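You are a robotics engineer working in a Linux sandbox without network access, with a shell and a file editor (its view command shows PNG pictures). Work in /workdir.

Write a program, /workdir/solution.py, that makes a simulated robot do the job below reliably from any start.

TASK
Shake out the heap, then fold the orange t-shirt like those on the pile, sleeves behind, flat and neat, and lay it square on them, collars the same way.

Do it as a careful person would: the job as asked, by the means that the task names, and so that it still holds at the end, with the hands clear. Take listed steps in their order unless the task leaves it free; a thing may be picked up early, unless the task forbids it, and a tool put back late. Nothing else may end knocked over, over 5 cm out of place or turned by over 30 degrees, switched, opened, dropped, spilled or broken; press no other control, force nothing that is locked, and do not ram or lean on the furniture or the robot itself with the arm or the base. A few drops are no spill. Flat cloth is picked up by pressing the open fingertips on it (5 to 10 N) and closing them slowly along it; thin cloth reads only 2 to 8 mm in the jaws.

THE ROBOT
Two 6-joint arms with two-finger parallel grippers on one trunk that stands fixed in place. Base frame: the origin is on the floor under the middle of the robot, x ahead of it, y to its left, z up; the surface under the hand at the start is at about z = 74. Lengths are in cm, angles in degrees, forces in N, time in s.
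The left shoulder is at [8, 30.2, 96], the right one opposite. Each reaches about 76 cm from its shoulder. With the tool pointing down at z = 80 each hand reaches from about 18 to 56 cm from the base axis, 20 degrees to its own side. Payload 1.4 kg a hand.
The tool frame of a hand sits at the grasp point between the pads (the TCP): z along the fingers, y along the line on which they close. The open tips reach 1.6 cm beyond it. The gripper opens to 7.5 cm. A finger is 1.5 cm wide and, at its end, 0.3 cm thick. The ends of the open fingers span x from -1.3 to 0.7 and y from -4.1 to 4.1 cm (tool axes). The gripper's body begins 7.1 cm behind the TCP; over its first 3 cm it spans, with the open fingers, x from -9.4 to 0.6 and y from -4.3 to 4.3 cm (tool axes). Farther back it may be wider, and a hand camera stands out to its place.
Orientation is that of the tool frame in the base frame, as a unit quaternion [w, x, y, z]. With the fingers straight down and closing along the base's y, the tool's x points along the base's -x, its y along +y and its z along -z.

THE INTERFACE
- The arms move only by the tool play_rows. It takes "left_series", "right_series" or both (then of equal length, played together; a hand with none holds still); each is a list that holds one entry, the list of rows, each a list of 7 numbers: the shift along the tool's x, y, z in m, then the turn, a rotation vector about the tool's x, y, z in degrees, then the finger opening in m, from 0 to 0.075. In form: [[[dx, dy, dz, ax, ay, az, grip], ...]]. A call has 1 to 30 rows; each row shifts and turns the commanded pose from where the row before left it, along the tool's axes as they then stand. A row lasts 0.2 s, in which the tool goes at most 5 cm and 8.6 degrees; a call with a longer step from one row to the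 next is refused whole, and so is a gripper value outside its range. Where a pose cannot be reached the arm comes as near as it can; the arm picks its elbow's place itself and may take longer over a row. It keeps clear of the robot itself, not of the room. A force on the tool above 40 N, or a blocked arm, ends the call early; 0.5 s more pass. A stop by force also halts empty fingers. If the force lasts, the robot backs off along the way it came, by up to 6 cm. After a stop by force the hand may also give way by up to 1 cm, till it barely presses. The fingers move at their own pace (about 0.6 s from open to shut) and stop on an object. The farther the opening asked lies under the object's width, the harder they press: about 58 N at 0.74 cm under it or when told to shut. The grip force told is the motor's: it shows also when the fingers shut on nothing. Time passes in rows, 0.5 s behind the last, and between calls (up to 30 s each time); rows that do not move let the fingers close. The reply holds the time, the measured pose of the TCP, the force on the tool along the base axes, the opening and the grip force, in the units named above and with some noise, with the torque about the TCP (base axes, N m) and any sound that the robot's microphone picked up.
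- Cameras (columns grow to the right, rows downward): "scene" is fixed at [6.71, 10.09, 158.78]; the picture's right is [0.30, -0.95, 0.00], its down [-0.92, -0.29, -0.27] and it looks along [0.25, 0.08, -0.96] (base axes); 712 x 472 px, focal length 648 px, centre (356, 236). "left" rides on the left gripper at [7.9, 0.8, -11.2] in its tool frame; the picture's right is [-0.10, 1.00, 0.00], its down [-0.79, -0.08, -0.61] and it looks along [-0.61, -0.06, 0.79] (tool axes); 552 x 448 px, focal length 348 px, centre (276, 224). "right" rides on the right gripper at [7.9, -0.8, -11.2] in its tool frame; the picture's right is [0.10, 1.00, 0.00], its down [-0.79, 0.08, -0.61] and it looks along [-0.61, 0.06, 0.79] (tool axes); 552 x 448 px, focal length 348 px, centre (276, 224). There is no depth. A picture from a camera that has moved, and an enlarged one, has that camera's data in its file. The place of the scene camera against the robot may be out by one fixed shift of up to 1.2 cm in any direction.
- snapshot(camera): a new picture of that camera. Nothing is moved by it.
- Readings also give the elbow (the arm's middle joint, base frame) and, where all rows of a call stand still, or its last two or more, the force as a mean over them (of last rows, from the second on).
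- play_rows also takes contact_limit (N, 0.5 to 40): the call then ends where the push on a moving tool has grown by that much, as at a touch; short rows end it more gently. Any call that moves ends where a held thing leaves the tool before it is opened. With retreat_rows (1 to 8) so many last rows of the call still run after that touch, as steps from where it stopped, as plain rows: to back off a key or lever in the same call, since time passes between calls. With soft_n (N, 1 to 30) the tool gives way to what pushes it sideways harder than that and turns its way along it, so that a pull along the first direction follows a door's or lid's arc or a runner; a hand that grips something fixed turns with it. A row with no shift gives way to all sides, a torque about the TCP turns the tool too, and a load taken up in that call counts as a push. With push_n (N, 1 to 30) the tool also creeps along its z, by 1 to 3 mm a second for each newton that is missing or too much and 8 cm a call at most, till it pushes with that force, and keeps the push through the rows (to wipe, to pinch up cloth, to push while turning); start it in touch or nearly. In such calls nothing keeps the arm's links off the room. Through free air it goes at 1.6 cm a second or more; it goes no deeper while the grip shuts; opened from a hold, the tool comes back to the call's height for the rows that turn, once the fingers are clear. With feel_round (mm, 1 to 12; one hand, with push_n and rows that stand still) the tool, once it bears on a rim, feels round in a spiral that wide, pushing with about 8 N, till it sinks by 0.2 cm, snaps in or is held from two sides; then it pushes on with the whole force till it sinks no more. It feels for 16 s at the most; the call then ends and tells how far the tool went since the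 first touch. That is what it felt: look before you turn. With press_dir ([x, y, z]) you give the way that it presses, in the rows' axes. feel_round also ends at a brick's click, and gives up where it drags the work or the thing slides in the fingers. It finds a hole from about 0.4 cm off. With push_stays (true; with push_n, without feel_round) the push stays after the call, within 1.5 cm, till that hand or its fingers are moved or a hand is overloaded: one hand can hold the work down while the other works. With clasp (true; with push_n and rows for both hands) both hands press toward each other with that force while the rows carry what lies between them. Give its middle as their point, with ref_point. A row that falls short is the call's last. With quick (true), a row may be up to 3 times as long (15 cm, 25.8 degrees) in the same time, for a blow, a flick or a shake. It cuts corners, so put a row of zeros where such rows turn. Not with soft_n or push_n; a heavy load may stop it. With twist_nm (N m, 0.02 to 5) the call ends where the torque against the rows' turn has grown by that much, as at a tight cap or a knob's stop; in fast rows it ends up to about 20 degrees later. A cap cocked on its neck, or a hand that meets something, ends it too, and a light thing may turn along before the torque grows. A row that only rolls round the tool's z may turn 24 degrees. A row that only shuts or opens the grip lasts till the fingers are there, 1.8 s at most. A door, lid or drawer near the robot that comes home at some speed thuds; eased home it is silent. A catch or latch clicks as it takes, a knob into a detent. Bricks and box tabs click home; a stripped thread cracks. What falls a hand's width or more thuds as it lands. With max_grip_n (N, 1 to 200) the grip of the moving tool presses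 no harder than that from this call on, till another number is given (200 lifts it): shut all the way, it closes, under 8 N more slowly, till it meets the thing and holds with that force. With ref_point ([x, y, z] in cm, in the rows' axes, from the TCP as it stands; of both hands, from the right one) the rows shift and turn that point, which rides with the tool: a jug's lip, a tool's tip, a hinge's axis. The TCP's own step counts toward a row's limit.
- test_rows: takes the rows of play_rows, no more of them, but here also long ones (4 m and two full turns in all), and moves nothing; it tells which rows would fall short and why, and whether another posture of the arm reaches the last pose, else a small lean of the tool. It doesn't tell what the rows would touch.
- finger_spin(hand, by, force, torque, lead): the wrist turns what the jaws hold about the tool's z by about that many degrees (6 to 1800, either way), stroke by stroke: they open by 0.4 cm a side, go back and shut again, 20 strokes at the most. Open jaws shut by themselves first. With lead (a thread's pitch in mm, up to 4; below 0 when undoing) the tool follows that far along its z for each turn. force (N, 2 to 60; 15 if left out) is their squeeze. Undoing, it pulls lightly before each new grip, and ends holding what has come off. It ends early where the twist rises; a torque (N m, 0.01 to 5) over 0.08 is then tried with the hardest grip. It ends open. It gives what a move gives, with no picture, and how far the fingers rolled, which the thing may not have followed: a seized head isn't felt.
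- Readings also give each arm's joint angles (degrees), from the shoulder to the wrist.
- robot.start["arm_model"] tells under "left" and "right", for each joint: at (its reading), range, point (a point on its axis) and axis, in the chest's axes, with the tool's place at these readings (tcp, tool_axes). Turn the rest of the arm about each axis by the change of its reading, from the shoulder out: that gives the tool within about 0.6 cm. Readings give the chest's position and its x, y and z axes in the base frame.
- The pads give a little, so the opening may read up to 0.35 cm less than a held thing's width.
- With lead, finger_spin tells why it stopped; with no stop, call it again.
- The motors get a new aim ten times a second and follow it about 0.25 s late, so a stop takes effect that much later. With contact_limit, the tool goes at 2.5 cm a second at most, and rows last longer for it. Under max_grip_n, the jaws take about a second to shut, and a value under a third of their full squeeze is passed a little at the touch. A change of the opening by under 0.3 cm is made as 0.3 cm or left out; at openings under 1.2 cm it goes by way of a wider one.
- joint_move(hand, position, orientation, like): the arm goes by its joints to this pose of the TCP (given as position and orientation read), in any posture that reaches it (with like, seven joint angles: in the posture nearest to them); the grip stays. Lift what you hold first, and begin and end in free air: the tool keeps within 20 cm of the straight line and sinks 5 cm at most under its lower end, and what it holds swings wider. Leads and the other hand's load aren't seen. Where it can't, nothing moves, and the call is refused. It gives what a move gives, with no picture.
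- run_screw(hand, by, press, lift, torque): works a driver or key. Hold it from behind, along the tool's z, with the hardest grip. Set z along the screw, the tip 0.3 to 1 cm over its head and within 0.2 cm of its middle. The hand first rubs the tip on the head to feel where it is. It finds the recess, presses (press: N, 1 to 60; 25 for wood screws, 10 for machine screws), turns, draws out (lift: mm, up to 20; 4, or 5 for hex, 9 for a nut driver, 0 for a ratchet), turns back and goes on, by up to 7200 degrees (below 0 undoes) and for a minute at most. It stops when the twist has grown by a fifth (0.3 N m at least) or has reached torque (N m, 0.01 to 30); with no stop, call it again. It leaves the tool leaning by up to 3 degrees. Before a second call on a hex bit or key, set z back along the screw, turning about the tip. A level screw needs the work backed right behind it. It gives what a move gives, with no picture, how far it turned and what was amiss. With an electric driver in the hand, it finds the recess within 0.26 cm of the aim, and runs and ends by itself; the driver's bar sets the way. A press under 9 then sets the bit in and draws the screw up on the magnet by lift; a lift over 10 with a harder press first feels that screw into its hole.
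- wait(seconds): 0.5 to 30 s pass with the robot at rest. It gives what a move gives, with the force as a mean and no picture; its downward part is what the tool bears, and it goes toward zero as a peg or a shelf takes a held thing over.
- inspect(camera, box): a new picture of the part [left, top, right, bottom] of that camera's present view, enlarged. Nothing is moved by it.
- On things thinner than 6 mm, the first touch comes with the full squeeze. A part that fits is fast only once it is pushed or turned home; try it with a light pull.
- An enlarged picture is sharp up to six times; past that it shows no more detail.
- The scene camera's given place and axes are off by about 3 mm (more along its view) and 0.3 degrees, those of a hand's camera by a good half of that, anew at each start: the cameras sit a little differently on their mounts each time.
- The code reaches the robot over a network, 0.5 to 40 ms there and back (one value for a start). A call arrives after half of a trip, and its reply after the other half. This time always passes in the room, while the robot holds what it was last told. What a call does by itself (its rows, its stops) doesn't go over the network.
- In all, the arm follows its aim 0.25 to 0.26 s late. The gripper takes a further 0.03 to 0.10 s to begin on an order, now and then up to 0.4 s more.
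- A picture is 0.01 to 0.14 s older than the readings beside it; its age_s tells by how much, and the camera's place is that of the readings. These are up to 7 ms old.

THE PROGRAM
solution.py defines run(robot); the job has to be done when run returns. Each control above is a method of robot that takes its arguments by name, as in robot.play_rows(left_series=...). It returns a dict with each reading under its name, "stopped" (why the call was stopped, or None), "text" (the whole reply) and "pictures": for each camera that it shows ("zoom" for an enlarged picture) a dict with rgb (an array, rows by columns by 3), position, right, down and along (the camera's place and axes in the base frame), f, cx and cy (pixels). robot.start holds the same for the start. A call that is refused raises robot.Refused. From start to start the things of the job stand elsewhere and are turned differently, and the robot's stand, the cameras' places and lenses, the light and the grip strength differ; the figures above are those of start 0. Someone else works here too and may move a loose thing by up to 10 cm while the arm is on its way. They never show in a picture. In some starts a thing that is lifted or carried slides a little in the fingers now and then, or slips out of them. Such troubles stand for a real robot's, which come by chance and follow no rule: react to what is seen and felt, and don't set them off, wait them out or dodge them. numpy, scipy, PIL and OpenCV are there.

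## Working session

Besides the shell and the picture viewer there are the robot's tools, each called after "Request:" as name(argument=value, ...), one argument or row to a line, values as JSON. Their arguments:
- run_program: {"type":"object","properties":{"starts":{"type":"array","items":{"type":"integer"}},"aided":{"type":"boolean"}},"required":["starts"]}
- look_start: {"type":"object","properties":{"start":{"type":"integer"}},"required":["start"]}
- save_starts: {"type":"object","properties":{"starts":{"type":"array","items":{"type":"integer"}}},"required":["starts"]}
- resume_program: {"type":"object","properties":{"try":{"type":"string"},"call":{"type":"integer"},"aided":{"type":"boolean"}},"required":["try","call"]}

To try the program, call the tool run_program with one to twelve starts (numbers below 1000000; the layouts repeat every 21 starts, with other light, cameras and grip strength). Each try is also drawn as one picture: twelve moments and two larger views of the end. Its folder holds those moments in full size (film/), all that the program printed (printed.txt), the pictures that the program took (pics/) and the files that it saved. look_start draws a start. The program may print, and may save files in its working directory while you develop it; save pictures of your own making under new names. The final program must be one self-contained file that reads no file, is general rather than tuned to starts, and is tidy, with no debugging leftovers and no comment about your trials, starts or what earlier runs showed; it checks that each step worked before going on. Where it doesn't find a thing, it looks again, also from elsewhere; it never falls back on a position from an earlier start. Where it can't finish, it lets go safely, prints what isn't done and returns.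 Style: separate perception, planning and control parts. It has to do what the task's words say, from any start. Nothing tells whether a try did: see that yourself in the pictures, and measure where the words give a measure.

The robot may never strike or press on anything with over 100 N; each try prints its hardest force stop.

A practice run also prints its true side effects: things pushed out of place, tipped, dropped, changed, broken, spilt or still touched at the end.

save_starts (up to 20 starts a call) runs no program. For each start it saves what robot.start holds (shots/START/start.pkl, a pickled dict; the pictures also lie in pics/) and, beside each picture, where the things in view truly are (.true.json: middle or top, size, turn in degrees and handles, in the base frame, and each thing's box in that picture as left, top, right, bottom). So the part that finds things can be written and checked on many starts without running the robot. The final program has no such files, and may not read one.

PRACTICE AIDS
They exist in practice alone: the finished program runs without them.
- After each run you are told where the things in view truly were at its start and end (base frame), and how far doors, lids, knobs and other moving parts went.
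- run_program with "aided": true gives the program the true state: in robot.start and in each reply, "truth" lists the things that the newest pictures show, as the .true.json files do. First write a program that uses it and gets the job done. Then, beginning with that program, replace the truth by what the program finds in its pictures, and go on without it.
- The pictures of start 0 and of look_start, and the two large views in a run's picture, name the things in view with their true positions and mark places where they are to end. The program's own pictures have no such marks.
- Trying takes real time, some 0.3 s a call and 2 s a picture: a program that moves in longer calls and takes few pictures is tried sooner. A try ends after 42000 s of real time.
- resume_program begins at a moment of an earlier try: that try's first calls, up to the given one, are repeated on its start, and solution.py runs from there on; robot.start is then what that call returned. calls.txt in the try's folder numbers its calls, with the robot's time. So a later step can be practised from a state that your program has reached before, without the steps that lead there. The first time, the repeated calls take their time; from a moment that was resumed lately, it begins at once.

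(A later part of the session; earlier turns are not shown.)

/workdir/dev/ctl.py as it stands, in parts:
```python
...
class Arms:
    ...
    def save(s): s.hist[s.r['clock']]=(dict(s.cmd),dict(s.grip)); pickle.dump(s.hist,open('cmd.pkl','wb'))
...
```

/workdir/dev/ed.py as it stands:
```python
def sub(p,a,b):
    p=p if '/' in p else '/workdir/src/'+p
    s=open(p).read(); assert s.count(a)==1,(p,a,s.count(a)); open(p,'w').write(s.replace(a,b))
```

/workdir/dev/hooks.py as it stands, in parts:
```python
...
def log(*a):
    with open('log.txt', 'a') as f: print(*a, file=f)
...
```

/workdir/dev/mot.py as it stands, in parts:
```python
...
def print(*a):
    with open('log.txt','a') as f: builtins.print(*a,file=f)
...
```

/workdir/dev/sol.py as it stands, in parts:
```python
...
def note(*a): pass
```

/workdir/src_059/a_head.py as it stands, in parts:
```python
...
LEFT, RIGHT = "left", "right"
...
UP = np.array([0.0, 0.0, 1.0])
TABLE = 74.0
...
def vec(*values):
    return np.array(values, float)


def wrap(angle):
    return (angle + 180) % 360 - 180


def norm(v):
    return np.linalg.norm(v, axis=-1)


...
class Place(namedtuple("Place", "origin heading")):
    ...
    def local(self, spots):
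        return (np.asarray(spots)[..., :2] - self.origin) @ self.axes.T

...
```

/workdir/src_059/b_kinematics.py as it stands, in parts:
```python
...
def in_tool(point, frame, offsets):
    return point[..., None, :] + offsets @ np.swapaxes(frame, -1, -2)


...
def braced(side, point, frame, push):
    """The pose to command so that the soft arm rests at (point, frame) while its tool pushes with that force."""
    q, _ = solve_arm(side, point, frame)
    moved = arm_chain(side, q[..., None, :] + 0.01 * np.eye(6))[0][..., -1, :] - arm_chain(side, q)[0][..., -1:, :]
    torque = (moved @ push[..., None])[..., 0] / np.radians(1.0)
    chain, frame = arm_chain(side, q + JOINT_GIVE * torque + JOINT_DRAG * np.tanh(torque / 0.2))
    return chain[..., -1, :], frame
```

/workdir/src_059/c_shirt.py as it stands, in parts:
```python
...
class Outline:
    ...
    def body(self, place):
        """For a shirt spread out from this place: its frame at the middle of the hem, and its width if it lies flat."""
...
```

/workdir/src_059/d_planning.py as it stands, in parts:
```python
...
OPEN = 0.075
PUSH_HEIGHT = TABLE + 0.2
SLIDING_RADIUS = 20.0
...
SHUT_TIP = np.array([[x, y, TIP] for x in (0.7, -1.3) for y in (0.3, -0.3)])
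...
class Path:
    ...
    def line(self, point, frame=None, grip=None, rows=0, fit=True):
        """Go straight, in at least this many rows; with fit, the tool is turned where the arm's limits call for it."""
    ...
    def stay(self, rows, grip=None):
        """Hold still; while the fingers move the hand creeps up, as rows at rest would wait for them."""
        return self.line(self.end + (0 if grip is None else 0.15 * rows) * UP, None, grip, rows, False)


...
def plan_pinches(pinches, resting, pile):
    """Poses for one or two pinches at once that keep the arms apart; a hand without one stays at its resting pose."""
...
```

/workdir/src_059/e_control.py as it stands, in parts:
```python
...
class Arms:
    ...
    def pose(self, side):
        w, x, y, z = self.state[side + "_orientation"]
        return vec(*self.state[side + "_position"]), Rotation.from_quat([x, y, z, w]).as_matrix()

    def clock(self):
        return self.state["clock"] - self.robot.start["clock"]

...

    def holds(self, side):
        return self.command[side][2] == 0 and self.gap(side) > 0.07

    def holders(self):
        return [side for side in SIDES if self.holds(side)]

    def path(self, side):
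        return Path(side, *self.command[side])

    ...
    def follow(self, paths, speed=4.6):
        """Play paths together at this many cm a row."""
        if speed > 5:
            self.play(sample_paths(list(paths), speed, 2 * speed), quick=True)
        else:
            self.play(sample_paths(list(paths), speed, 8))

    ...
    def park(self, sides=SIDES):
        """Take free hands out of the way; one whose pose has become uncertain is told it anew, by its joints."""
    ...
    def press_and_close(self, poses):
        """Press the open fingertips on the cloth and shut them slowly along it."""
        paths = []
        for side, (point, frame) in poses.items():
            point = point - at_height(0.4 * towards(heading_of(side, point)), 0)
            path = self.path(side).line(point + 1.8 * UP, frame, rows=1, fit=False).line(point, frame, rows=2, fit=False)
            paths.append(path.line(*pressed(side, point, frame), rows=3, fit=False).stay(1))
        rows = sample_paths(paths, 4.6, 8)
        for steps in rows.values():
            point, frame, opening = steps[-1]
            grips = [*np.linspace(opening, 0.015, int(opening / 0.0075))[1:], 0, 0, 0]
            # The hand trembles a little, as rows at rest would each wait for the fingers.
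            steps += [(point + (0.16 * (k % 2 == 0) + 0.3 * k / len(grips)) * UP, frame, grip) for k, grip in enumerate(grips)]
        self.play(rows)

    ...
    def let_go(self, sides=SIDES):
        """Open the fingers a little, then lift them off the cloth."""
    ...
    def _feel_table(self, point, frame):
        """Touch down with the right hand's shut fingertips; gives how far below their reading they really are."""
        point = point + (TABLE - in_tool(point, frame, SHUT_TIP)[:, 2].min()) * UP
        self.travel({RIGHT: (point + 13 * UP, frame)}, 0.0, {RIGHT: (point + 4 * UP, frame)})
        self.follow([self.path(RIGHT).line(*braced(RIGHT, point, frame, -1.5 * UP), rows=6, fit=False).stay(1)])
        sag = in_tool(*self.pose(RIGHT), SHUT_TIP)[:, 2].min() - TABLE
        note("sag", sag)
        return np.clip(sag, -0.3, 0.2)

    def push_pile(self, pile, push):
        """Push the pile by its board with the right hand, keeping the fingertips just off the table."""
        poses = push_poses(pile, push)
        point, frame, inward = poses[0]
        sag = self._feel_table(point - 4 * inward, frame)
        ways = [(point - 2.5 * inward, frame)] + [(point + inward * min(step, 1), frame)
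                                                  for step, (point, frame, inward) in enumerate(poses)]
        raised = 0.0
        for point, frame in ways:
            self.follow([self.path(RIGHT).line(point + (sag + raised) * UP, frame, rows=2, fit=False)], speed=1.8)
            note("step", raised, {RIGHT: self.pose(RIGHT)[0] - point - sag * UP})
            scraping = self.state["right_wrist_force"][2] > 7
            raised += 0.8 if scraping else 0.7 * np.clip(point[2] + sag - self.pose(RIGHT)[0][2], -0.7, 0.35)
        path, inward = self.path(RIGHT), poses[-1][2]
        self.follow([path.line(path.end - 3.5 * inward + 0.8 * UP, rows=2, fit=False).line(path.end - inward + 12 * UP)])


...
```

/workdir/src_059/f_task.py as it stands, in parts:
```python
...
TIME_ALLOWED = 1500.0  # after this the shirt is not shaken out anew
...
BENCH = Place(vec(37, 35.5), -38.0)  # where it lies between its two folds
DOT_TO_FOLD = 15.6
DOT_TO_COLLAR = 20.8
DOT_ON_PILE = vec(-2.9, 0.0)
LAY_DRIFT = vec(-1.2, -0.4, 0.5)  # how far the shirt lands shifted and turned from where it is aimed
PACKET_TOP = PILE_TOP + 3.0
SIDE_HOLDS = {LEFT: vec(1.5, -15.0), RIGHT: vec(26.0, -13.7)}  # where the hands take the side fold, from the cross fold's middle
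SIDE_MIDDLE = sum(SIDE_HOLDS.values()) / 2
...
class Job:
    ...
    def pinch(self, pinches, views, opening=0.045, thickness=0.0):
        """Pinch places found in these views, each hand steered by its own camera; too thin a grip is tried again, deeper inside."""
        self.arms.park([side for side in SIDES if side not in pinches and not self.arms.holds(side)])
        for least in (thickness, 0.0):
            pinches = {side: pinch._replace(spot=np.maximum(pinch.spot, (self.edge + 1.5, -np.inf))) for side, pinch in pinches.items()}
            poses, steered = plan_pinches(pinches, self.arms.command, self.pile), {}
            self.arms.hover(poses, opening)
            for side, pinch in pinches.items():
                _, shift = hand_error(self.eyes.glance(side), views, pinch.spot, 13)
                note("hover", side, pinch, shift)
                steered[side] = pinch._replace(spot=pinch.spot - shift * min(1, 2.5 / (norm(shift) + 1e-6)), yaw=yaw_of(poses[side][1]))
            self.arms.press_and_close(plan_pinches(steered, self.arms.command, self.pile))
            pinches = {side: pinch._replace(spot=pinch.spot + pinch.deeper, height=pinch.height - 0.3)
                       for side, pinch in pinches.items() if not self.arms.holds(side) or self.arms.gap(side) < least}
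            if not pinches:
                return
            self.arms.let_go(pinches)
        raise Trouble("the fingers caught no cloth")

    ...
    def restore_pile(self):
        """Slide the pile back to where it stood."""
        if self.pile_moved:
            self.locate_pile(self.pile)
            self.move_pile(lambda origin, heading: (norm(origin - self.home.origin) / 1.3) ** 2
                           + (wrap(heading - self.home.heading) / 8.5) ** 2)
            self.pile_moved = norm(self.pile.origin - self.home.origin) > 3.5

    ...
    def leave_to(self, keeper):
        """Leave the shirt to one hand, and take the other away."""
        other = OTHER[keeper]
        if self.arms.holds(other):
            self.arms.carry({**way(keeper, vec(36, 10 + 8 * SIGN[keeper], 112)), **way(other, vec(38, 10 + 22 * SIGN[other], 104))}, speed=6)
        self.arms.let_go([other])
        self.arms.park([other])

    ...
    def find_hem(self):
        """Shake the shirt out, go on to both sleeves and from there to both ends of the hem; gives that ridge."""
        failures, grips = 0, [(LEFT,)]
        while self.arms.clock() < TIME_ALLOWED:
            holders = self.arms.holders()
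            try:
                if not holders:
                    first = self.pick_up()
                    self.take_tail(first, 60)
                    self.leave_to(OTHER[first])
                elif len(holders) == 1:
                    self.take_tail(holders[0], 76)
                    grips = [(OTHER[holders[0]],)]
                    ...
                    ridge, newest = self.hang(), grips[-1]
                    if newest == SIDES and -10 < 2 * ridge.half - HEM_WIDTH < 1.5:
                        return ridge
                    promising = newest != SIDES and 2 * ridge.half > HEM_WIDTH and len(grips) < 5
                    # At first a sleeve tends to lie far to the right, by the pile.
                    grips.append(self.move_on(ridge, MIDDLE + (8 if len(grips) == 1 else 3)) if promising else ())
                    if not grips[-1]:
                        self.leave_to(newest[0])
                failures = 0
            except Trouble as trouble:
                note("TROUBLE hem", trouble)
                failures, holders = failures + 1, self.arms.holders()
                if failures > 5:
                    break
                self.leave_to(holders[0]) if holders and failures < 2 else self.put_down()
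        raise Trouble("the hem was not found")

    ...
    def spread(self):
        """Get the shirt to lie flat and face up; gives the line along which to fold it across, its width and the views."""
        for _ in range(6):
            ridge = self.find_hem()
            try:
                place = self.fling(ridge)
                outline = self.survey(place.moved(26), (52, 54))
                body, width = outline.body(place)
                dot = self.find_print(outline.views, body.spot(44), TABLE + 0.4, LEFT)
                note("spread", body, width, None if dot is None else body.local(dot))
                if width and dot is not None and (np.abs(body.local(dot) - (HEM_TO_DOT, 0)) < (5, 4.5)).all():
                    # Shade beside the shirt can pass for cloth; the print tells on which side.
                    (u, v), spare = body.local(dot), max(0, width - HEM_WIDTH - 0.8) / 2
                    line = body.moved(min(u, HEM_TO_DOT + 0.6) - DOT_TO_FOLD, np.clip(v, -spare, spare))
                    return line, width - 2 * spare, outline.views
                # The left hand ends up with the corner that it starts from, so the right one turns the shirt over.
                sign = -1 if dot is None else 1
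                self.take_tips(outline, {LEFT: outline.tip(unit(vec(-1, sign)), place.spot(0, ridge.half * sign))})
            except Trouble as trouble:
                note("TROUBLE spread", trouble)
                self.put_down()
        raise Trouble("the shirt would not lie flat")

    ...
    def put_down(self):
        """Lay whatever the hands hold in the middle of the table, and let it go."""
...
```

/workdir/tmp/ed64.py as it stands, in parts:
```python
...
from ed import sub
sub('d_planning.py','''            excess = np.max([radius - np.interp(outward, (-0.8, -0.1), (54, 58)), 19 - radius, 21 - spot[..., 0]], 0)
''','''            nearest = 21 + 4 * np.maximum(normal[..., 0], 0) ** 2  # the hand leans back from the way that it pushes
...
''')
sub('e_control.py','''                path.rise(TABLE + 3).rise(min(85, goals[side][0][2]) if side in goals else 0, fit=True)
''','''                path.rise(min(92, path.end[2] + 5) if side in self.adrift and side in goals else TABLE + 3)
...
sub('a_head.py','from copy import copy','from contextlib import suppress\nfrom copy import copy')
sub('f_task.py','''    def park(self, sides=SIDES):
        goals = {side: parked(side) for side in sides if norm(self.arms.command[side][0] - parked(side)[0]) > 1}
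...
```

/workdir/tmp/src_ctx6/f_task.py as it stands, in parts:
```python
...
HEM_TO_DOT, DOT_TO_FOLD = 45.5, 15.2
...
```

```bash
cd /workdir && cat tmp/pc4.py; for d in runs/059_start* runs/058_start*; do grep -B1 -h "sag" $d/log.txt | grep -v "^--" | cut -c1-170; done | head -70; cat dev/hooks.py
```

```text
import sys,re; sys.path.insert(0,'/workdir/dev')
from off import *
rows=[]
for f in sorted(glob.glob('/workdir/runs/0[456]*_start*/log.txt')):
    T=open(f).read()
    for blk in T.split('   push [')[1:]:
        p=vec(*map(float,blk.split(']')[0].split()))
        m=re.search(r'\[_feel_table.*\| r \[(.*?)\] e\[(.*?)\].*F\[(.*?)\].*\n   sag (\S+)',blk)
        if not m: continue
        z0=float(m[1].split()[2]); S=re.findall(r'\[push_pile.*\| r \[(.*?)\] e\[(.*?)\].*F\[(.*?)\].*\n   step',blk)
        rows.append((p[3],float(m[4]),f"{f[14:17]}_{f[23:26]} n{p[3]:+.0f} sag {m[4]:>5} F{m[3].split()[2]:>2} e{m[2].split()[2]} | "+' '.join(f"{float(a.split()[2])-z0:+.1f}/{c.split()[2]}" for a,b,c in S)))
for r in sorted(rows):
    if int(r[2][:3])>=52: print(r[2])
#195 [_feel_table<push_pile<move_pile] 2s t=332.4 | r [ 25.6 -53.6  75.9] e[-0.  -0.3  0.9] 1d F[-1  1  4] g0.0
   sag 0.05
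#253 [_feel_table<push_pile<move_pile] 1s t=418.6 | r [52.6 -5.  75.3] e[0.1 0.4 1.8] 1d F[-1  1  4] g0.0
   sag -0.18
#147 [_feel_table<push_pile<move_pile] 1s t=259.0 | r [ 32.2 -55.9  76. ] e[-0.2 -0.5  1.3] 1d F[ 0 -1  5] g0.0
   sag 0.16
#206 [_feel_table<push_pile<move_pile] 2s t=360.3 | r [36.5  3.9 75.6] e[-0.3  0.5  1.4] 1d F[-4 -6  3] g0.0
   sag -0.19
    ! stops so far: 1, the hardest at 40 N
   sag 0.27
    ! stops so far: 1, the hardest at 40 N
   sag -0.25
#131 [_feel_table<push_pile<move_pile] 2s t=221.1 | r [ 37.5 -53.4  76.2] e[ 0.1 -0.5  1.6] 1d F[-2  1  5] g0.0
   sag 0.34
#150 [_feel_table<push_pile<move_pile] 1s t=244.0 | r [ 38.8 -47.6  76. ] e[ 0.2 -0.3  1.3] 1d F[ 0 -1  4] g0.0
   sag 0.16
#204 [_feel_table<push_pile<move_pile] 1s t=332.2 | r [49.2  2.2 74.8] e[0.2 0.4 1.4] 1d F[-1 -2  1] g0.0
   sag -0.76
#222 [_feel_table<push_pile<move_pile] 24s t=353.0 | r [ 54.3 -56.3  75.6] e[-0.2 -0.4  2.3] 1d F[-6  2  5] g0.0
   sag 0.08
#177 [_feel_table<push_pile<move_pile] 2s t=304.6 | r [ 26.7 -51.3  75.8] e[ 0.1 -0.3  0.8] 1d F[-1  0  2] g0.0
   sag -0.01
#225 [_feel_table<push_pile<move_pile] 1s t=383.8 | r [50.5 -0.8 76. ] e[-0.   0.7  2.4] 2d F[-4 -3  6] g0.0
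   sag 0.42
#162 [_feel_table<push_pile<move_pile] 1s t=277.3 | r [ 35.6 -53.3  75.8] e[-0.2 -0.4  1.1] 1d F[-1  1  4] g0.0
   sag -0.05
#218 [_feel_table<push_pile<move_pile] 1s t=371.7 | r [39.3  3.6 75.8] e[0.  0.5 1.7] 1d F[0 1 6] g0.0
   sag 0.1
#170 [_feel_table<push_pile<move_pile] 1s t=267.5 | r [ 35.6 -53.7  75.9] e[ 0.2 -0.6  1.2] 1d F[-1 -1  4] g0.0
   sag 0.03
#235 [_feel_table<push_pile<move_pile] 2s t=368.4 | r [39.3  3.6 76. ] e[0.1 0.4 1.8] 1d F[-3 -3  5] g0.0
   sag 0.25
#162 [_feel_table<push_pile<move_pile] 1s t=249.0 | r [ 28.3 -50.3  75.8] e[ 0.1 -0.3  0.9] 1d F[-1  0  3] g0.0
   sag -0.0
#227 [_feel_table<push_pile<move_pile] 2s t=336.6 | r [54.1 -3.8 75.6] e[0.4 0.3 2.2] 1d F[-10  -7   6] g0.0
   sag 0.09
#103 [_feel_table<push_pile<move_pile] 1s t=179.2 | r [ 50.5 -49.8  75.6] e[ 0.4 -0.2  1.5] 2d F[-2  1  4] g0.0
   sag -0.28
#157 [_feel_table<push_pile<move_pile] 1s t=271.1 | r [41.1  8.9 75.7] e[-0.2  0.6  2.3] 1d F[-3 -2  6] g0.0
   sag 0.24
#176 [_feel_table<push_pile<move_pile] 1s t=295.3 | r [ 29.5 -53.6  75.9] e[-0.1 -0.3  1.1] 1d F[0 0 6] g0.0
   sag 0.05
#228 [_feel_table<push_pile<move_pile] 2s t=378.8 | r [38.5  3.8 76. ] e[-0.   0.2  1.8] 1d F[-6 -7  5] g0.0
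   sag 0.27
#200 [_feel_table<push_pile<move_pile] 1s t=354.1 | r [ 52.6 -49.2  75.6] e[ 0.5 -0.6  1.6] 2d F[ 1 -2  4] g0.0
   sag -0.22
#219 [_feel_table<push_pile<move_pile] 9s t=378.3 | r [46.4  7.  75.7] e[0.6 0.5 2.6] 2d F[-6 -7  6] g0.0
   sag 0.44
#169 [_feel_table<push_pile<move_pile] 2s t=291.7 | r [ 25.7 -50.8  75.8] e[0.1 0.  0.9] 1d F[ 0 -2  5] g0.0
   sag 0.06
#236 [_feel_table<push_pile<move_pile] 1s t=410.3 | r [41.5  1.  75.5] e[0.1 0.4 1.4] 1d F[0 1 4] g0.0
   sag -0.27
#104 [_feel_table<push_pile<move_pile] 1s t=162.7 | r [ 31.3 -52.8  75.7] e[ 0.1 -0.3  0.9] 1d F[ 0 -1  1] g0.0
   sag -0.12
#104 [_feel_table<push_pile<move_pile] 2s t=151.9 | r [ 41.2 -55.8  75.7] e[ 0.1 -0.6  1.6] 1d F[-4  2  5] g0.0
   sag 0.12
#165 [_feel_table<push_pile<move_pile] 2s t=238.4 | r [38.1  6.  76. ] e[0.2 0.7 2. ] 2d F[-3 -1  6] g0.0
   sag 0.24
#269 [_feel_table<push_pile<move_pile] 1s t=429.1 | r [ 26.7 -55.6  76. ] e[-0.  -0.5  1.1] 1d F[0 0 2] g0.0
   sag 0.13
#331 [_feel_table<push_pile<move_pile] 1s t=513.4 | r [45.2 -1.1 75.7] e[0.1 0.5 1.8] 1d F[2 2 4] g0.0
   sag 0.07
#163 [_feel_table<push_pile<move_pile] 2s t=276.1 | r [ 45.7 -14.   75.9] e[ 0.3 -0.1  1.4] 1d F[0 1 5] g0.0
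   sag 0.01
#174 [_feel_table<push_pile<move_pile] 1s t=291.1 | r [ 29.5 -61.9  75.8] e[-0.2 -0.7  1.2] 1d F[-2  2  2] g0.0
   sag -0.04
#232 [_feel_table<push_pile<move_pile] 2s t=387.4 | r [41.   2.6 75.7] e[ 0.2 -0.   1.7] 1d F[-1  0  5] g0.0
   sag 0.08
#85 [_feel_table<push_pile<move_pile] 1s t=147.3 | r [ 39.7 -55.3  75.8] e[ 0.3 -0.4  1.3] 2d F[0 0 2] g0.0
   sag -0.01
# ---- development only
import time as _time, pickle as _pickle, sys as _sys, os as _os, glob as _glob, traceback as _tb
np.set_printoptions(suppress=True, precision=1, linewidth=250)
_D = {'t': _time.time(), 'calls': 0, 'job': None, 'ck': [], 'views': [], 'truth': None}
def log(*a):
    with open('log.txt', 'a') as f: print(*a, file=f)
def _who():
    f = _sys._getframe(2); names = []
    while f and f.f_code.co_name not in ('run', 'go'):
        if f.f_code.co_name not in ('play', 'follow', '<listcomp>', '<genexpr>', '_view', 'glance'): names.append(f.f_code.co_name)
        f = f.f_back
    return '<'.join(names[:3])
def _truth(r):
    out = ''
    for t in r.get('truth') or []:
        if t['name'] == 'orange t-shirt' and _os.environ.get('NOT'): pass
        elif t['name'] == 'orange t-shirt': out += f" T {t['own_corners']} neck {t['neck']} open {t['lies_open']} top {t['top_z']}"
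        elif t['name'].startswith(('folded', 'shirt board')): out += f" P{t['centre'][2]:.0f} {t['centre'][:2]} {t['yaw'] + 90}"
    return out
class TimeUp(BaseException): pass
class Spy:
    def __init__(s, robot): s.r = robot; s.start = robot.start; s.Refused = robot.Refused
    def __getattr__(s, name):
        def call(**kw):
            if _D.get('last', {}).get('clock', 0) > _D.get('limit', 1e9): raise TimeUp()
            _D['calls'] += 1; r = getattr(s.r, name)(**kw); _D['last'] = r
            return r
        return call
def _state(job):
    return {'command': dict(job.arms.command), 'woods': dict(job.eyes.wood_colours),
            'job': {k: (('Place', v.origin, v.heading) if isinstance(v, Place) else v) for k, v in job.__dict__.items() if k not in ('arms', 'eyes')}}
def note(kind, *a):
    if kind == 'check':
        b, poses, first = a; n = len(next(iter(poses.values()))[first:first + 30])
        for side, steps in poses.items():
            P = np.array([s[0] for s in steps[first:first + n]]); m = margins(side, P, np.array([s[1] for s in steps[first:first + n]])); m[P[:, 2] < 77.5, -1] = 0
            if m.min() < -3.5: k = m.min(1).argmin(); log('WARN reach', _who(), side, P[k], m[k].argmin(), round(m.min(), 1))
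        cl = min(clearance(*[(poses[s][k] if s in poses else b.command[s])[:2] for s in SIDES]) for k in range(first, first + n))
        if cl < 2: log('WARN clearance', _who(), round(cl, 1))
    elif kind == 'moved':
        b, poses = a; r = b.state; out = f"#{_D['calls']} [{_who()}] {_time.time() - _D['t']:.0f}s t={r['clock']}"; _D['t'] = _time.time()
        for s in poses:
            p, R = b.pose(s); out += f" | {s[0]} {p} e{p - b.command[s][0]} {angle_between(R, b.command[s][1]):.0f}d F{np.round(r[s + '_wrist_force']).astype(int)} g{b.gap(s)}"
        for l in r['text'].split('\n'):
            if l and not (l.startswith(('left_', 'right_', 'chest', 'clock')) or 'joints allow' in l): out += '\n    ! ' + l
        log(out)
        if _D['job']:
            _D['ck'].append((r['clock'], list(r['left_position']) + list(r['right_position']), _state(_D['job']))); _pickle.dump(_D['ck'], open('ck.pkl', 'wb'))
    elif kind == 'outline': pass
    elif kind == 'hover':
        F = _D['job'].arms.command[a[0]][1]; log('   hover', a[0][0], a[1].spot, f'c{a[1].closing:.0f} yaw {yaw_of(F):.0f} lean {np.degrees(np.arccos(min(1, -F[2, 2]))):.0f} shift', a[2])
        _D['views'][-1]['pinch'] = (tuple(a[1]), a[2]); _pickle.dump(_D['views'], open('views.pkl', 'wb'))
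    elif kind == 'step':
        log('   step', round(a[0], 1), *[f"{s[0]} {e}" for s, e in a[1].items()], _truth(_D['job'].arms.robot.snapshot(camera='right')) if 0 else '')
    elif kind == 'view':
        cam, pic, v = a; r = _D['last']
        _D['views'].append({'call': _D['calls'], 'camera': cam, 'zoom': 'zoom' in r['pictures'], 'who': _who(), 'hand': v.hand, 'wood': v.wood_colour, 'truth': r.get('truth'),
                            'poses': {s: _D['job'].arms.pose(s) for s in SIDES}, 'state': _state(_D['job'])})
        _pickle.dump(_D['views'], open('views.pkl', 'wb')); t = _truth(r)
        log(f"#{_D['calls']} see {cam}{'(zoom)' if 'zoom' in r['pictures'] else ''}{t if t != _D['truth'] else ''}"); _D['truth'] = t or _D['truth']
    else:
        log('  ', kind, *[(f'({x.origin[0]:.1f},{x.origin[1]:.1f},{x.heading:.1f})' if isinstance(x, Place) else round(float(x), 2) if isinstance(x, (float, np.floating)) else x) for x in a])
def make_job(robot, resume=None):
    if resume and LEFT not in robot.start['pictures']: robot.start['pictures'][LEFT] = robot.snapshot(camera=LEFT)['pictures'][LEFT]
    job = _D['job'] = Job(Spy(robot))
    if resume:
        r = robot.start; key = np.array(list(r['left_position']) + list(r['right_position']))
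        ck = [c for f in _glob.glob(f'/workdir/runs/{resume}/ck.pkl') for c in _pickle.load(open(f, 'rb'))]
        c = min(ck, key=lambda c: abs(c[0] - r['clock']) + norm(key - c[1])); log('restore', c[0], r['clock'], norm(key - c[1]))
        job.arms.command = c[2]['command']; job.eyes.wood_colours = c[2]['woods']
        job.__dict__.update({k: (Place(*v[1:]) if isinstance(v, tuple) and v[:1] == ('Place',) else v) for k, v in c[2]['job'].items()})
    return job
_run = run
def run(robot):
    try: go(robot)
    except Trouble as e: log('TROUBLE', e)
    except TimeUp: log('TIME UP')
    except Exception: log('CRASH', _tb.format_exc())

def ticket(n):
    for k in range(n):
        try: _os.close(_os.open(f'/workdir/tmp/tk/{k}', _os.O_CREAT | _os.O_EXCL)); return k
        except FileExistsError: pass
    return 0

def tr(job, place, cams=('scene',), tag=''):
    job.eyes.glance(cams[0]); T = _D['last'].get('truth') or []; t = [x for x in T if x['name'] == 'orange t-shirt']
    P = [x for x in T if x['name'].startswith('folded') and x['centre'][2] > 77]
    if place is None: place = Place(vec(*P[0]['centre'][:2]), P[0]['yaw'] + 90) if P else job.pile
    for t in t: log('   LOCAL', tag, 'own', [np.round(place.local(vec(*c)), 1).tolist() for c in t['own_corners'] + [t['neck']]], 'box', [np.round(place.local(vec(*c)), 1).tolist() for c in t['corners']], t['lies_open'], t['top_z'])
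```

```bash
cd /workdir && python3 tmp/pc4.py | grep -E "^05[89]" | cut -c1-150
```

```text
059_129 n-1 sag -0.76 F 1 e1.4 | -0.3/-2 -0.3/-3 +0.3/-2 +0.8/-3 +0.9/-2 +0.9/-2 +0.8/-2 +1.0/-2
058_116 n-1 sag -0.27 F 4 e1.4 | +0.1/2 +0.1/0 +0.1/0 +0.1/-2 +0.2/-1 +0.2/-3
059_127 n-1 sag -0.19 F 3 e1.4 | +0.1/1 +0.0/0 +0.1/-1 +0.1/-2 +0.2/-2 +0.1/-2 +0.3/-2 +0.3/-3
059_126 n-1 sag -0.18 F 4 e1.8 | +0.1/0 +0.0/-1 +0.1/-3 +0.2/-3 +0.5/-3 +0.5/-2 +0.5/-4
058_123 n-1 sag  0.01 F 5 e1.4 | +0.0/-1 +0.0/0 -0.1/-2 +0.0/0
058_122 n-1 sag  0.07 F 4 e1.8 | +0.1/0 +0.0/-1 +0.1/-2 +0.1/-1 +0.3/-2 +0.3/-3
058_123 n-1 sag  0.08 F 5 e1.7 | +0.1/0 +0.1/0 +0.1/0 +0.2/-2 +0.3/-1 +0.6/-3 +0.5/-2 +0.4/-3
059_135 n-1 sag  0.09 F 6 e2.2 | +0.1/0 +0.1/-1 -0.1/-1 -0.1/-3 -0.2/-2 -0.1/-2
059_133 n-1 sag   0.1 F 6 e1.7 | +0.0/0 +0.0/0 +0.1/-1 +0.1/-2 +0.2/-2 +0.3/-4 +0.4/-3
058_125 n-1 sag  0.21 F 6 e2.2 | +0.1/2 +0.1/0 +0.1/1 +0.1/-1 +0.1/-2 +0.1/-3 +0.3/-2
058_124 n-1 sag  0.23 F 7 e1.7 | +0.1/2 +0.1/1 +0.0/0 -0.1/0 -0.1/-2 +0.1/-2 +0.1/-4 +0.2/-2 +0.7/-1
058_121 n-1 sag  0.24 F 6 e2. | +0.0/0 +0.0/1 +0.0/-1 -0.1/-3 +0.0/-2 +0.2/-4 +0.2/-3 +0.3/-3
059_136 n-1 sag  0.24 F 6 e2.3 | +0.1/0 +0.0/-1 +0.0/-2 +0.1/-3 +0.0/-1 +0.0/-2 +0.0/-3 +0.2/-3
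059_134 n-1 sag  0.25 F 5 e1.8 | +0.0/2 +0.0/1 +0.0/0 +0.0/-2 +0.0/-2 +0.1/-3 +0.5/-2
058_113 n-1 sag  0.27 F 5 e1.8 | +0.0/1 +0.0/2 +0.0/-1 +0.0/0 -0.1/-2 +0.3/-3 +0.3/-3
059_130 n-1 sag  0.42 F 6 e2.4 | +0.1/1 +0.1/0 +0.0/0 +0.0/1 +0.0/0 +0.0/0 -0.1/-2
058_115 n-1 sag  0.44 F 6 e2.6 | +0.1/-1 +0.0/0 +0.0/-1 -0.1/-2 -0.2/-1 -0.2/-2
059_136 n+1 sag -0.28 F 4 e1.5 | +0.1/1 +0.1/1 +0.0/0 -0.1/-1 -0.1/0 -0.1/-2 +0.0/-2
058_115 n+1 sag -0.22 F 4 e1.6 | +0.1/1 +0.0/1 +0.1/-1 +0.0/-1 +0.0/0 +0.0/-3 +0.0/-3
058_125 n+1 sag -0.16 F 4 e0.8 | +0.0/-2 +0.0/0 +0.0/0 +0.0/-2 +0.2/-2 +0.1/-2 +0.1/-2
058_118 n+1 sag -0.12 F 1 e0.9 | -0.3/-3 -0.1/-2 +0.3/-2 +0.2/-2 +0.3/-2 +0.3/-3 +0.2/-1
059_133 n+1 sag -0.05 F 4 e1.1 | +0.0/2 +0.0/-1 +0.0/-2 +0.0/-3 +0.1/-2 +0.1/-2 +0.0/-2
058_123 n+1 sag -0.04 F 2 e1.2 | +0.0/-2 +0.0/0 +0.3/-1 +0.0/-2 +0.2/-1 +0.3/-4 +0.1/-2 +0.0/-3 +0.2/-3
058_124 n+1 sag -0.01 F 2 e1.3 | +0.1/1 +0.1/0 +0.0/-1 +0.1/-2 +0.3/-3 +0.2/-2 +0.3/-2 +0.3/-1
059_130 n+1 sag -0.01 F 2 e0.8 | -0.1/-3 +0.1/-2 +0.1/-2 +0.0/-2 +0.2/-3 +0.3/-3 +0.1/-3
059_135 n+1 sag  -0.0 F 3 e0.9 | +0.1/-2 +0.1/-2 +0.1/-3 +0.2/-2 +0.1/-2 +0.1/-2
059_134 n+1 sag  0.03 F 4 e1.2 | +0.0/0 +0.0/-1 -0.1/-2 +0.1/-1 +0.2/-2 +0.0/-2 +0.2/-2
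058_113 n+1 sag  0.05 F 6 e1.1 | +0.0/1 +0.0/0 +0.0/-2 +0.1/-3 +0.2/-2 +0.2/-2 +0.2/-3
059_126 n+1 sag  0.05 F 4 e0.9 | +0.1/-2 +0.0/-1 +0.0/-3 +0.0/-2 +0.3/-3 +0.1/-2 +0.1/-4
058_116 n+1 sag  0.06 F 5 e0.9 | +0.0/-1 +0.0/-3 +0.0/-1 +0.0/-3 +0.2/-3 +0.3/-2
059_129 n+1 sag  0.08 F 5 e2.3 | -0.1/-1 -0.4/-2 -0.1/-3 -0.3/-3
058_121 n+1 sag  0.12 F 5 e1.6 | +0.1/1 +0.1/1 +0.0/1 +0.0/-2 +0.0/-3 +0.2/-2 +0.4/-2 +0.4/-3
058_122 n+1 sag  0.13 F 2 e1.1 | -0.1/-3 +0.2/-2 +0.2/-3 +0.2/-3 +0.1/-2 +0.2/-3 +0.6/4
059_127 n+1 sag  0.16 F 5 e1.3 | +0.1/-2 +0.0/0 +0.0/-2 +0.2/-3 +0.4/-1 +0.3/-3 +0.2/-2 +0.2/-2
059_129 n+1 sag  0.16 F 4 e1.3 | +0.0/2 -0.1/-1 +0.1/-2 +0.2/-2 +0.2/-2 +0.1/-2
059_129 n+1 sag  0.34 F 5 e1.6 | -0.1/1 -0.2/-1 -0.2/-4 +0.0/-3 +0.2/-2 +0.2/-3 +0.0/-3 +0.0/-1
```

```bash
cd /workdir && python3 dev/brief.py 059 132 | grep -vE "LOCAL (prepat|free)" | cut -c1-200 | head -70; grep -n -B6 -A6 "TROUBLE" runs/059_start128/log.txt | cut -c1-220 | head -40
```

```text
== 132 R shake L shake R S80 l2 L S68 l4 HEM0.42 L R S44 FLING@122 
    @135 spread (21.4,17.2,-2.0) 46.96 [52.2 -1. ]; L shake R S77 l3 L S65 l5 HEM0.36 L R S48 FLING@225 
    @237 spread (22.3,14.2,-0.8) 47.17 [51.8 -1.1]; L shake R S68 l4 L S58 l7 hem- 
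    @309 TROUBLE hem the hem does not lie straight; L shake R shake L S66 l28 l7 shake R S68 l28 l28 
    @416 TROUBLE hem the shirt's lower edge did not come within reach; shake R S72 l28 l28 
    @458 TROUBLE hem the shirt's lower edge did not come within reach; shake R S73 l28 l4 shake L S66 l14 l5 
    @541 TROUBLE hem a corner of the shirt is not where it was put; shake L S69 l14 l7 
    @581 TROUBLE hem a corner of the shirt is not where it was put; shake L S67 l15 l6 
    @621 TROUBLE hem a corner of the shirt is not where it was put; shake L S68 l15 l6 
    @661 TROUBLE hem a corner of the shirt is not where it was put; 
    @663 TROUBLE job the hem was not found; 
    @675 LOCAL end own [[-5.6, 65.5], [-21.6, 49.7], [-11.8, 54.4], [-20.4, 42.0], [-8.0, 45.4]] box [[-5.8, 37.6], [5.8, 67.6], [-5.1, 65.7], [-28.8, 40.9]] 0.16 89.0;
203-   hover l [51.6 37.1] c3 yaw -266 lean 0 shift [ 0.3 -0. ]
204-#147 see right
205-   hover r [53.9 -4.4] c3 yaw -267 lean 22 shift [ 1.1 -0.2]
206-#148 [press_and_close<pinch<fold_across] 9s t=246.9 | l [51.  36.9 77.3] e[ 2.4 -0.2  4.6] 5d F[-4 -1  0] g4.49 | r [52.6 -5.7 76.6] e[2.7 0.9 5. ] 5d F[-7 -3  0] g4.46
207-    ! stops so far: 1, the hardest at 40 N
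208-    ! stopped in row 3 (right hand): the force on the tool passed its limit at 40 N (the readings are from after the stop); the commanded pose is now the measured one
209:   TROUBLE job a move ended early: stopped in row 3 (right hand): the force on the tool passed its limit at 40 N (the readings are from after the stop); the commanded pose is now the measured one
210-#149 [let_go<put_down<fold] 11s t=248.2 | l [51.6 37.  84. ] e[ 0.6  0.1 -0.6] 1d F[0 0 0] g4.49 | r [53.2 -5.5 82.5] e[ 0.6  0.3 -1.4] 1d F[ 1  1 -1] g4.46
211-    ! stops so far: 1, the hardest at 40 N
212-#150 [travel<park<put_down] 2s t=251.3 | l [ 18.4  53.4 100. ] e[0.2 0.4 0. ] 2d F[2 3 2] g4.49 | r [ 18.6 -53.3 100. ] e[ 0.3 -0.4 -0. ] 1d F[ 2 -4  2] g4.46
213-    ! stops so far: 1, the hardest at 40 N
214-   anchored left [ 0.1  0.3 -0.1] 0.82
215-   anchored right [ 0.2 -0.2 -0.3] 0.64
```

```bash
cd /workdir && ls runs/059_start132/pics | grep scene.png | sed -n '1,200p' | tr '\n' ' '; grep -n -B2 "landed 28" runs/059_start132/log.txt | grep see | cut -c1-100
```

```text
000_scene.png 002_scene.png 011_scene.png 020_scene.png 036_scene.png 056_scene.png 059_scene.png 073_scene.png 076_scene.png 098_scene.png 112_scene.png 129_scene.png 132_scene.png 144_scene.png 147_scene.png 167_scene.png 180_scene.png 195_scene.png 198_scene.png 210_scene.png 213_scene.png 220_scene.png 227_scene.png 240_scene.png 254_scene.png 257_scene.png 264_scene.png 278_scene.png 281_scene.png 288_scene.png 303_scene.png 306_scene.png 313_scene.png 327_scene.png 330_scene.png 337_scene.png 349_scene.png 352_scene.png 355_scene.png 361_scene.png 373_scene.png 376_scene.png 379_scene.png 385_scene.png 396_scene.png 399_scene.png 402_scene.png 408_scene.png 420_scene.png 423_scene.png 426_scene.png 434_scene.png 306-#225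 see scene T [[73.8, 40.4, 75.4], [66.7, 34.9, 74.1], [67.5, 9.1, 74.4], [46.0, 10.8, 74.4]]
336-#248 see scene T [[71.8, 43.2, 74.2], [65.8, 36.4, 74.5], [74.3, 3.3, 74.8], [43.9, 7.6, 74.2]] 
340-#251 see scene T [[63.7, 43.5, 74.2], [58.4, 36.6, 74.6], [60.7, 5.5, 74.1], [40.3, 8.9, 74.1]] 
367-#272 see scene T [[69.9, 44.6, 74.2], [63.0, 37.0, 74.3], [74.1, -1.8, 74.1], [42.4, 9.3, 74.8]]
371-#275 see scene T [[61.4, 44.7, 74.2], [56.1, 37.1, 74.4], [61.7, -2.0, 74.1], [37.3, 8.9, 74.3]]
398-#296 see scene T [[67.6, 45.4, 74.2], [61.4, 36.9, 74.6], [72.0, -2.4, 74.1], [38.6, 11.4, 74.4]
```

```bash
cd /workdir && python3 -c "
from PIL import Image
n=['000','112','254','257','278','281']
W=Image.new('RGB',(712*3,472*2))
for k,i in enumerate(n): W.paste(Image.open(f'runs/059_start132/pics/{i}_scene.png').convert('RGB').resize((712,472)),(712*(k%3),472*(k//3)))
W.resize((1602,708)).save('tmp/m.png')"; cat runs/059_start132/pics/000_scene.json
```

```text
{"position": [43.4, 2.78, 155.31], "right": [0.4264, 0.9045, 0.0], "down": [0.8314, -0.3919, -0.3939], "along": [-0.3563, 0.168, -0.9192], "f": 648.4, "cx": 356.0, "cy": 236.0, "age_s": 0.125}
```

View /workdir/tmp/m.png

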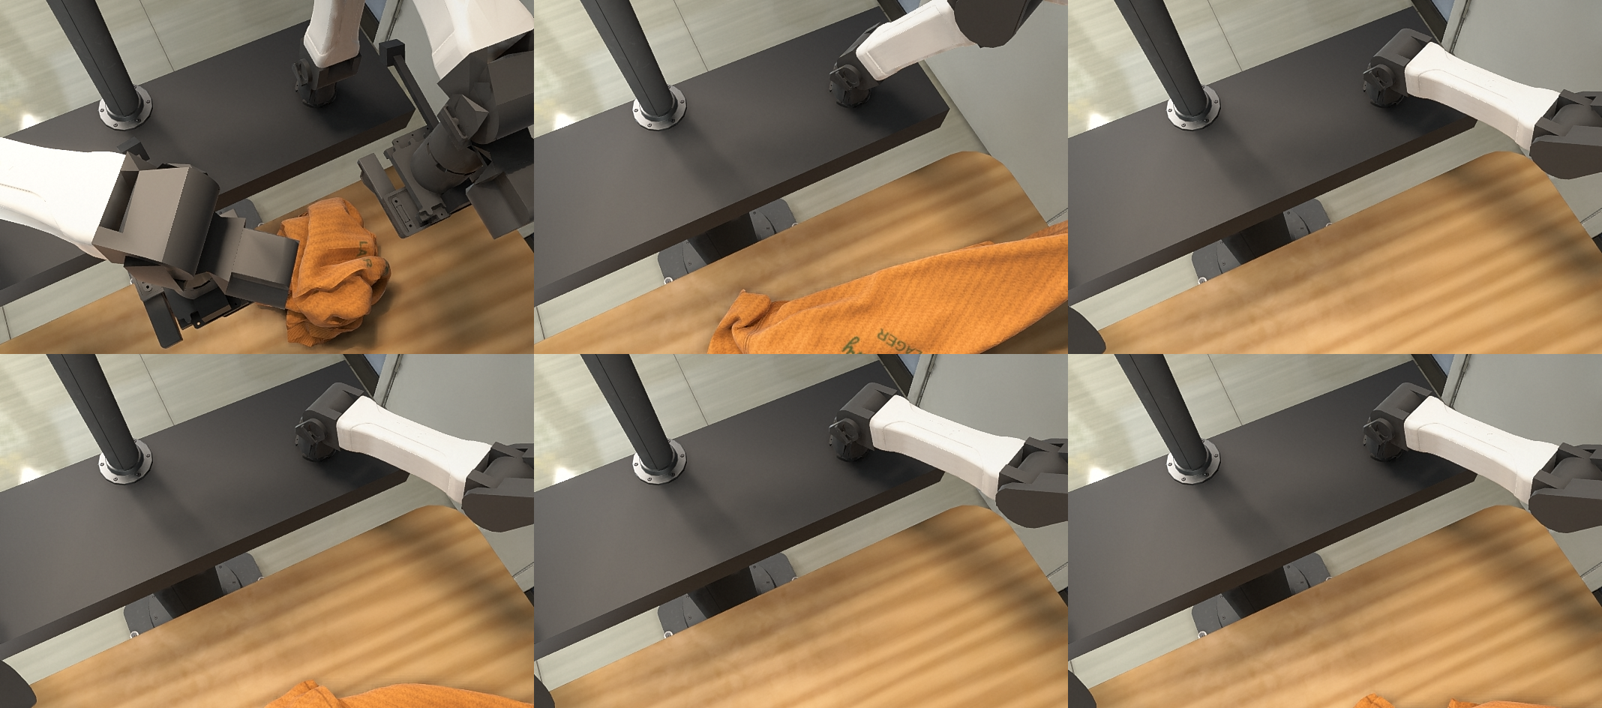

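```bash
cd /workdir && cat > tmp/ed65.py <<'EOF'
import sys; sys.path.insert(0,'/workdir/dev')
from ed import sub
f='f_task.py'
sub(f,'DOT_TO_FOLD = 15.6','DOT_TO_FOLD = 16.3')
sub(f,'DOT_TO_COLLAR = 20.8','DOT_TO_COLLAR = 20.3')
sub(f,'LAY_DRIFT = vec(-1.2, -0.4, 0.5)','LAY_DRIFT = vec(0.2, -0.4, 0.5)')
sub(f,'RIGHT: vec(26.0, -13.7)','RIGHT: vec(26.6, -13.7)')
sub(f,'''            self.arms.press_and_close(plan_pinches(steered, self.arms.command, self.pile))
''','''            poses = plan_pinches(steered, self.arms.command, self.pile)
            try:
                self.arms.press_and_close(poses)
            except Trouble:
                self.arms.let_go(pinches)
                self.arms.park(pinches)
                continue
''')
sub(f,'''                if width and dot is not None and (np.abs(body.local(dot) - (HEM_TO_DOT, 0)) < (5, 4.5)).all():''',
      '''                if width and dot is not None and (np.abs(body.local(dot) - (HEM_TO_DOT + 1.5, 0)) < (6.5, 4.5)).all():''')
sub(f,'''        while self.arms.clock() < TIME_ALLOWED:
            holders''','''        while self.arms.clock() < TIME_ALLOWED and failures < 10:
            holders''')
sub(f,'''                failures = 0
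            except''','''            except''')
sub(f,'''                if failures > 5:
                    break
                self.leave_to(holders[0]) if holders and failures < 2 else self.put_down()
''','''                if holders and failures % 2:
                    self.leave_to(holders[0])
                else:
                    self.put_down()
''')
sub(f,'''(norm(origin - self.home.origin) / 1.3) ** 2
                           + (wrap(heading - self.home.heading) / 8.5) ** 2)''','''(norm(origin - self.home.origin) / 1.4) ** 2
                           + (wrap(heading - self.home.heading) / 9.5) ** 2)''')
e='e_control.py'
sub(e,'''.line(point, frame, rows=2, fit=False)
            paths.append(path.line(*pressed''','''.line(point, frame, rows=3, fit=False)
            paths.append(path.line(*pressed''')
sub(e,'''        self.follow([self.path(RIGHT).line(*braced(RIGHT, point, frame, -1.5 * UP), rows=6, fit=False).stay(1)])
        sag = in_tool(*self.pose(RIGHT), SHUT_TIP)[:, 2].min() - TABLE
        note("sag", sag)
        return np.clip(sag, -0.3, 0.2)
''','''        sag = np.inf
        for deeper, rows in ((0.0, 6), (0.7, 2), (1.4, 2)):
            self.follow([self.path(RIGHT).line(*braced(RIGHT, point - deeper * UP, frame, -1.5 * UP), rows=rows, fit=False).stay(1)])
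            before, sag = sag, in_tool(*self.pose(RIGHT), SHUT_TIP)[:, 2].min() - TABLE
            if self.borne(RIGHT) > 3 or before - sag < 0.3:
                break
        note("sag", sag)
        return np.clip(sag, -1.5, 0.2)
''')
sub(e,'''            scraping = self.state["right_wrist_force"][2] > 7
            raised += 0.8 if scraping else 0.7 * np.clip(point[2] + sag - self.pose(RIGHT)[0][2], -0.7, 0.35)
''','''            too_high = max(0, self.pose(RIGHT)[0][2] - point[2] - sag)
            if too_high > 0.7:
                break
            raised += np.interp(self.borne(RIGHT), (-1, 0, 7), (0, 0.2, 0.7)) - 0.7 * too_high
''')
sub(e,'''    def holds(self, side):''','''    def borne(self, side):
        """The upward force on a hand."""
        return self.state[side + "_wrist_force"][2]

    def holds(self, side):''')
sub('d_planning.py','PUSH_HEIGHT = TABLE + 0.2','PUSH_HEIGHT = TABLE + 0.1')
EOF
python3 tmp/ed65.py && grep -n "def push_pile" -A22 src/e_control.py
```

```text
198:    def push_pile(self, pile, push):
199-        """Push the pile by its board with the right hand, keeping the fingertips just off the table."""
200-        poses = push_poses(pile, push)
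201-        point, frame, inward = poses[0]
202-        sag = self._feel_table(point - 4 * inward, frame)
203-        ways = [(point - 2.5 * inward, frame)] + [(point + inward * min(step, 1), frame)
204-                                                  for step, (point, frame, inward) in enumerate(poses)]
205-        raised = 0.0
206-        for point, frame in ways:
207-            self.follow([self.path(RIGHT).line(point + (sag + raised) * UP, frame, rows=2, fit=False)], speed=1.8)
208-            note("step", raised, {RIGHT: self.pose(RIGHT)[0] - point - sag * UP})
209-            too_high = max(0, self.pose(RIGHT)[0][2] - point[2] - sag)
210-            if too_high > 0.7:
211-                break
212-            raised += np.interp(self.borne(RIGHT), (-1, 0, 7), (0, 0.2, 0.7)) - 0.7 * too_high
213-        path, inward = self.path(RIGHT), poses[-1][2]
214-        self.follow([path.line(path.end - 3.5 * inward + 0.8 * UP, rows=2, fit=False).line(path.end - inward + 12 * UP)])
215-
216-
217-class Eyes:
218-    """Takes pictures, and remembers how each camera renders the table."""
219-
220-    def __init__(self, robot, arms):
```

```bash
cd /workdir && python3 - <<'EOF'
import glob,re
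rows=[]
for f in sorted(glob.glob('runs/0[456]*_start*/log.txt')):
    L=open(f).read().split('\n')
    for i,l in enumerate(L):
        m=re.match(r'#\d+ \[press_and_close<pinch<(\w+)\]',l)
        if m:
            g=re.findall(r'\| (\w) .*? g([\d.]+)',l)
            nxt=''
            for k in L[i+1:i+14]:
                if 'let_go' in k or 'press_and' in k: break
                if 'left the' in k or 'slip' in k or 'TROUBLE' in k: nxt=k.strip()[:140]; break
            for s,x in g: rows.append((m[1],float(x),s,f[5:17],nxt))
import collections
for kind in sorted({r[0] for r in rows}):
    R=sorted(r for r in rows if r[0]==kind); print(kind,len(R),' '.join(f'{r[1]}' for r in R[:25]),'median',R[len(R)//2][1])
    for r in R:
        if r[4]: print('    ',r[1:])
EOF
```

```text
clear_pile 1 0.21 median 0.21
fold_across 98 0.0 0.0 0.17 0.17 0.18 0.18 0.19 0.2 0.2 0.2 0.2 0.2 0.21 0.21 0.21 0.22 0.22 0.23 0.24 0.25 0.25 0.26 0.26 0.27 0.27 median 0.41
     (0.17, 'l', '059_start137', '! stopped in row 5 (left hand): the held thing left the tool; the commanded pose is now the measured one')
     (0.47, 'r', '059_start137', '! stopped in row 5 (left hand): the held thing left the tool; the commanded pose is now the measured one')
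     (4.46, 'r', '059_start128', 'TROUBLE job a move ended early: stopped in row 3 (right hand): the force on the tool passed its limit at 40 N (the readings are from after t')
     (4.49, 'l', '059_start128', 'TROUBLE job a move ended early: stopped in row 3 (right hand): the force on the tool passed its limit at 40 N (the readings are from after t')
take_hem 276 0.16 0.19 0.2 0.22 0.22 0.22 0.24 0.24 0.24 0.25 0.26 0.26 0.26 0.28 0.28 0.29 0.29 0.29 0.29 0.29 0.29 0.29 0.3 0.3 0.3 median 0.47
     (0.36, 'r', '041_start64/', 'TROUBLE hem a move ended early: out of reach')
     (0.82, 'l', '041_start64/', 'TROUBLE hem a move ended early: out of reach')
     (2.87, 'r', '054_start110', 'TROUBLE hem a move ended early: stopped in row 9 (right hand): the force on the tool passed its limit at 51 N (the readings are from after t')
     (3.06, 'l', '054_start110', 'TROUBLE hem a move ended early: stopped in row 9 (right hand): the force on the tool passed its limit at 51 N (the readings are from after t')
     (4.45, 'l', '041_start72/', 'TROUBLE a move ended early: out of reach')
     (4.47, 'r', '041_start65/', 'TROUBLE a move ended early: out of reach')
     (4.48, 'r', '041_start72/', 'TROUBLE a move ended early: out of reach')
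     (4.49, 'r', '041_start70/', 'TROUBLE a move ended early: out of reach')
     (4.51, 'l', '041_start69/', 'TROUBLE a move ended early: out of reach')
     (4.51, 'r', '041_start69/', 'TROUBLE a move ended early: out of reach')
     (4.52, 'l', '041_start65/', 'TROUBLE a move ended early: out of reach')
     (4.53, 'l', '041_start70/', 'TROUBLE a move ended early: out of reach')
take_side_line 79 0.0 0.21 0.24 0.26 0.27 0.31 0.35 0.35 0.35 0.39 0.41 0.41 0.42 0.42 0.43 0.45 0.46 0.48 0.49 0.49 0.51 0.53 0.54 0.55 0.57 median 0.64
take_tip 101 0.0 0.19 0.2 0.22 0.22 0.22 0.22 0.22 0.23 0.23 0.23 0.23 0.23 0.23 0.23 0.23 0.24 0.24 0.24 0.25 0.25 0.26 0.26 0.26 0.26 median 0.31
     (0.27, 'l', '041_start64/', 'TROUBLE hem a move ended early: out of reach')
     (4.54, 'l', '041_start69/', 'TROUBLE hem a move ended early: out of reach')
take_tips 773 0.0 0.0 0.0 0.0 0.0 0.0 0.0 0.0 0.0 0.0 0.0 0.09 0.13 0.15 0.16 0.16 0.17 0.18 0.18 0.18 0.18 0.18 0.19 0.19 0.19 median 0.43
     (0.29, 'l', '054_start108', 'TROUBLE job the hem was not found')
     (0.32, 'l', '054_start112', 'TROUBLE job the shirt would not lie flat')
     (0.42, 'r', '054_start110', 'TROUBLE job the hem was not found')
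     (0.44, 'l', '054_start105', 'TROUBLE job the hem was not found')
     (0.54, 'l', '054_start102', 'TROUBLE job the hem was not found')
     (0.65, 'r', '054_start106', 'TROUBLE job the hem was not found')
     (0.68, 'l', '058_start114', 'TROUBLE job the shirt would not lie flat')
     (0.7, 'l', '054_start104', 'TROUBLE job the shirt would not lie flat')
     (4.46, 'r', '052_start98/', 'TROUBLE hem a move ended early: stopped in row 3 (right hand): the force on the tool passed its limit at 43 N (the readings are from after t')
turn_round 6 0.46 0.59 0.7 0.78 4.51 4.53 median 0.78
     (4.51, 'l', '041_start67/', 'TROUBLE a move ended early: out of reach')
     (4.53, 'r', '041_start67/', 'TROUBLE a move ended early: out of reach')
```

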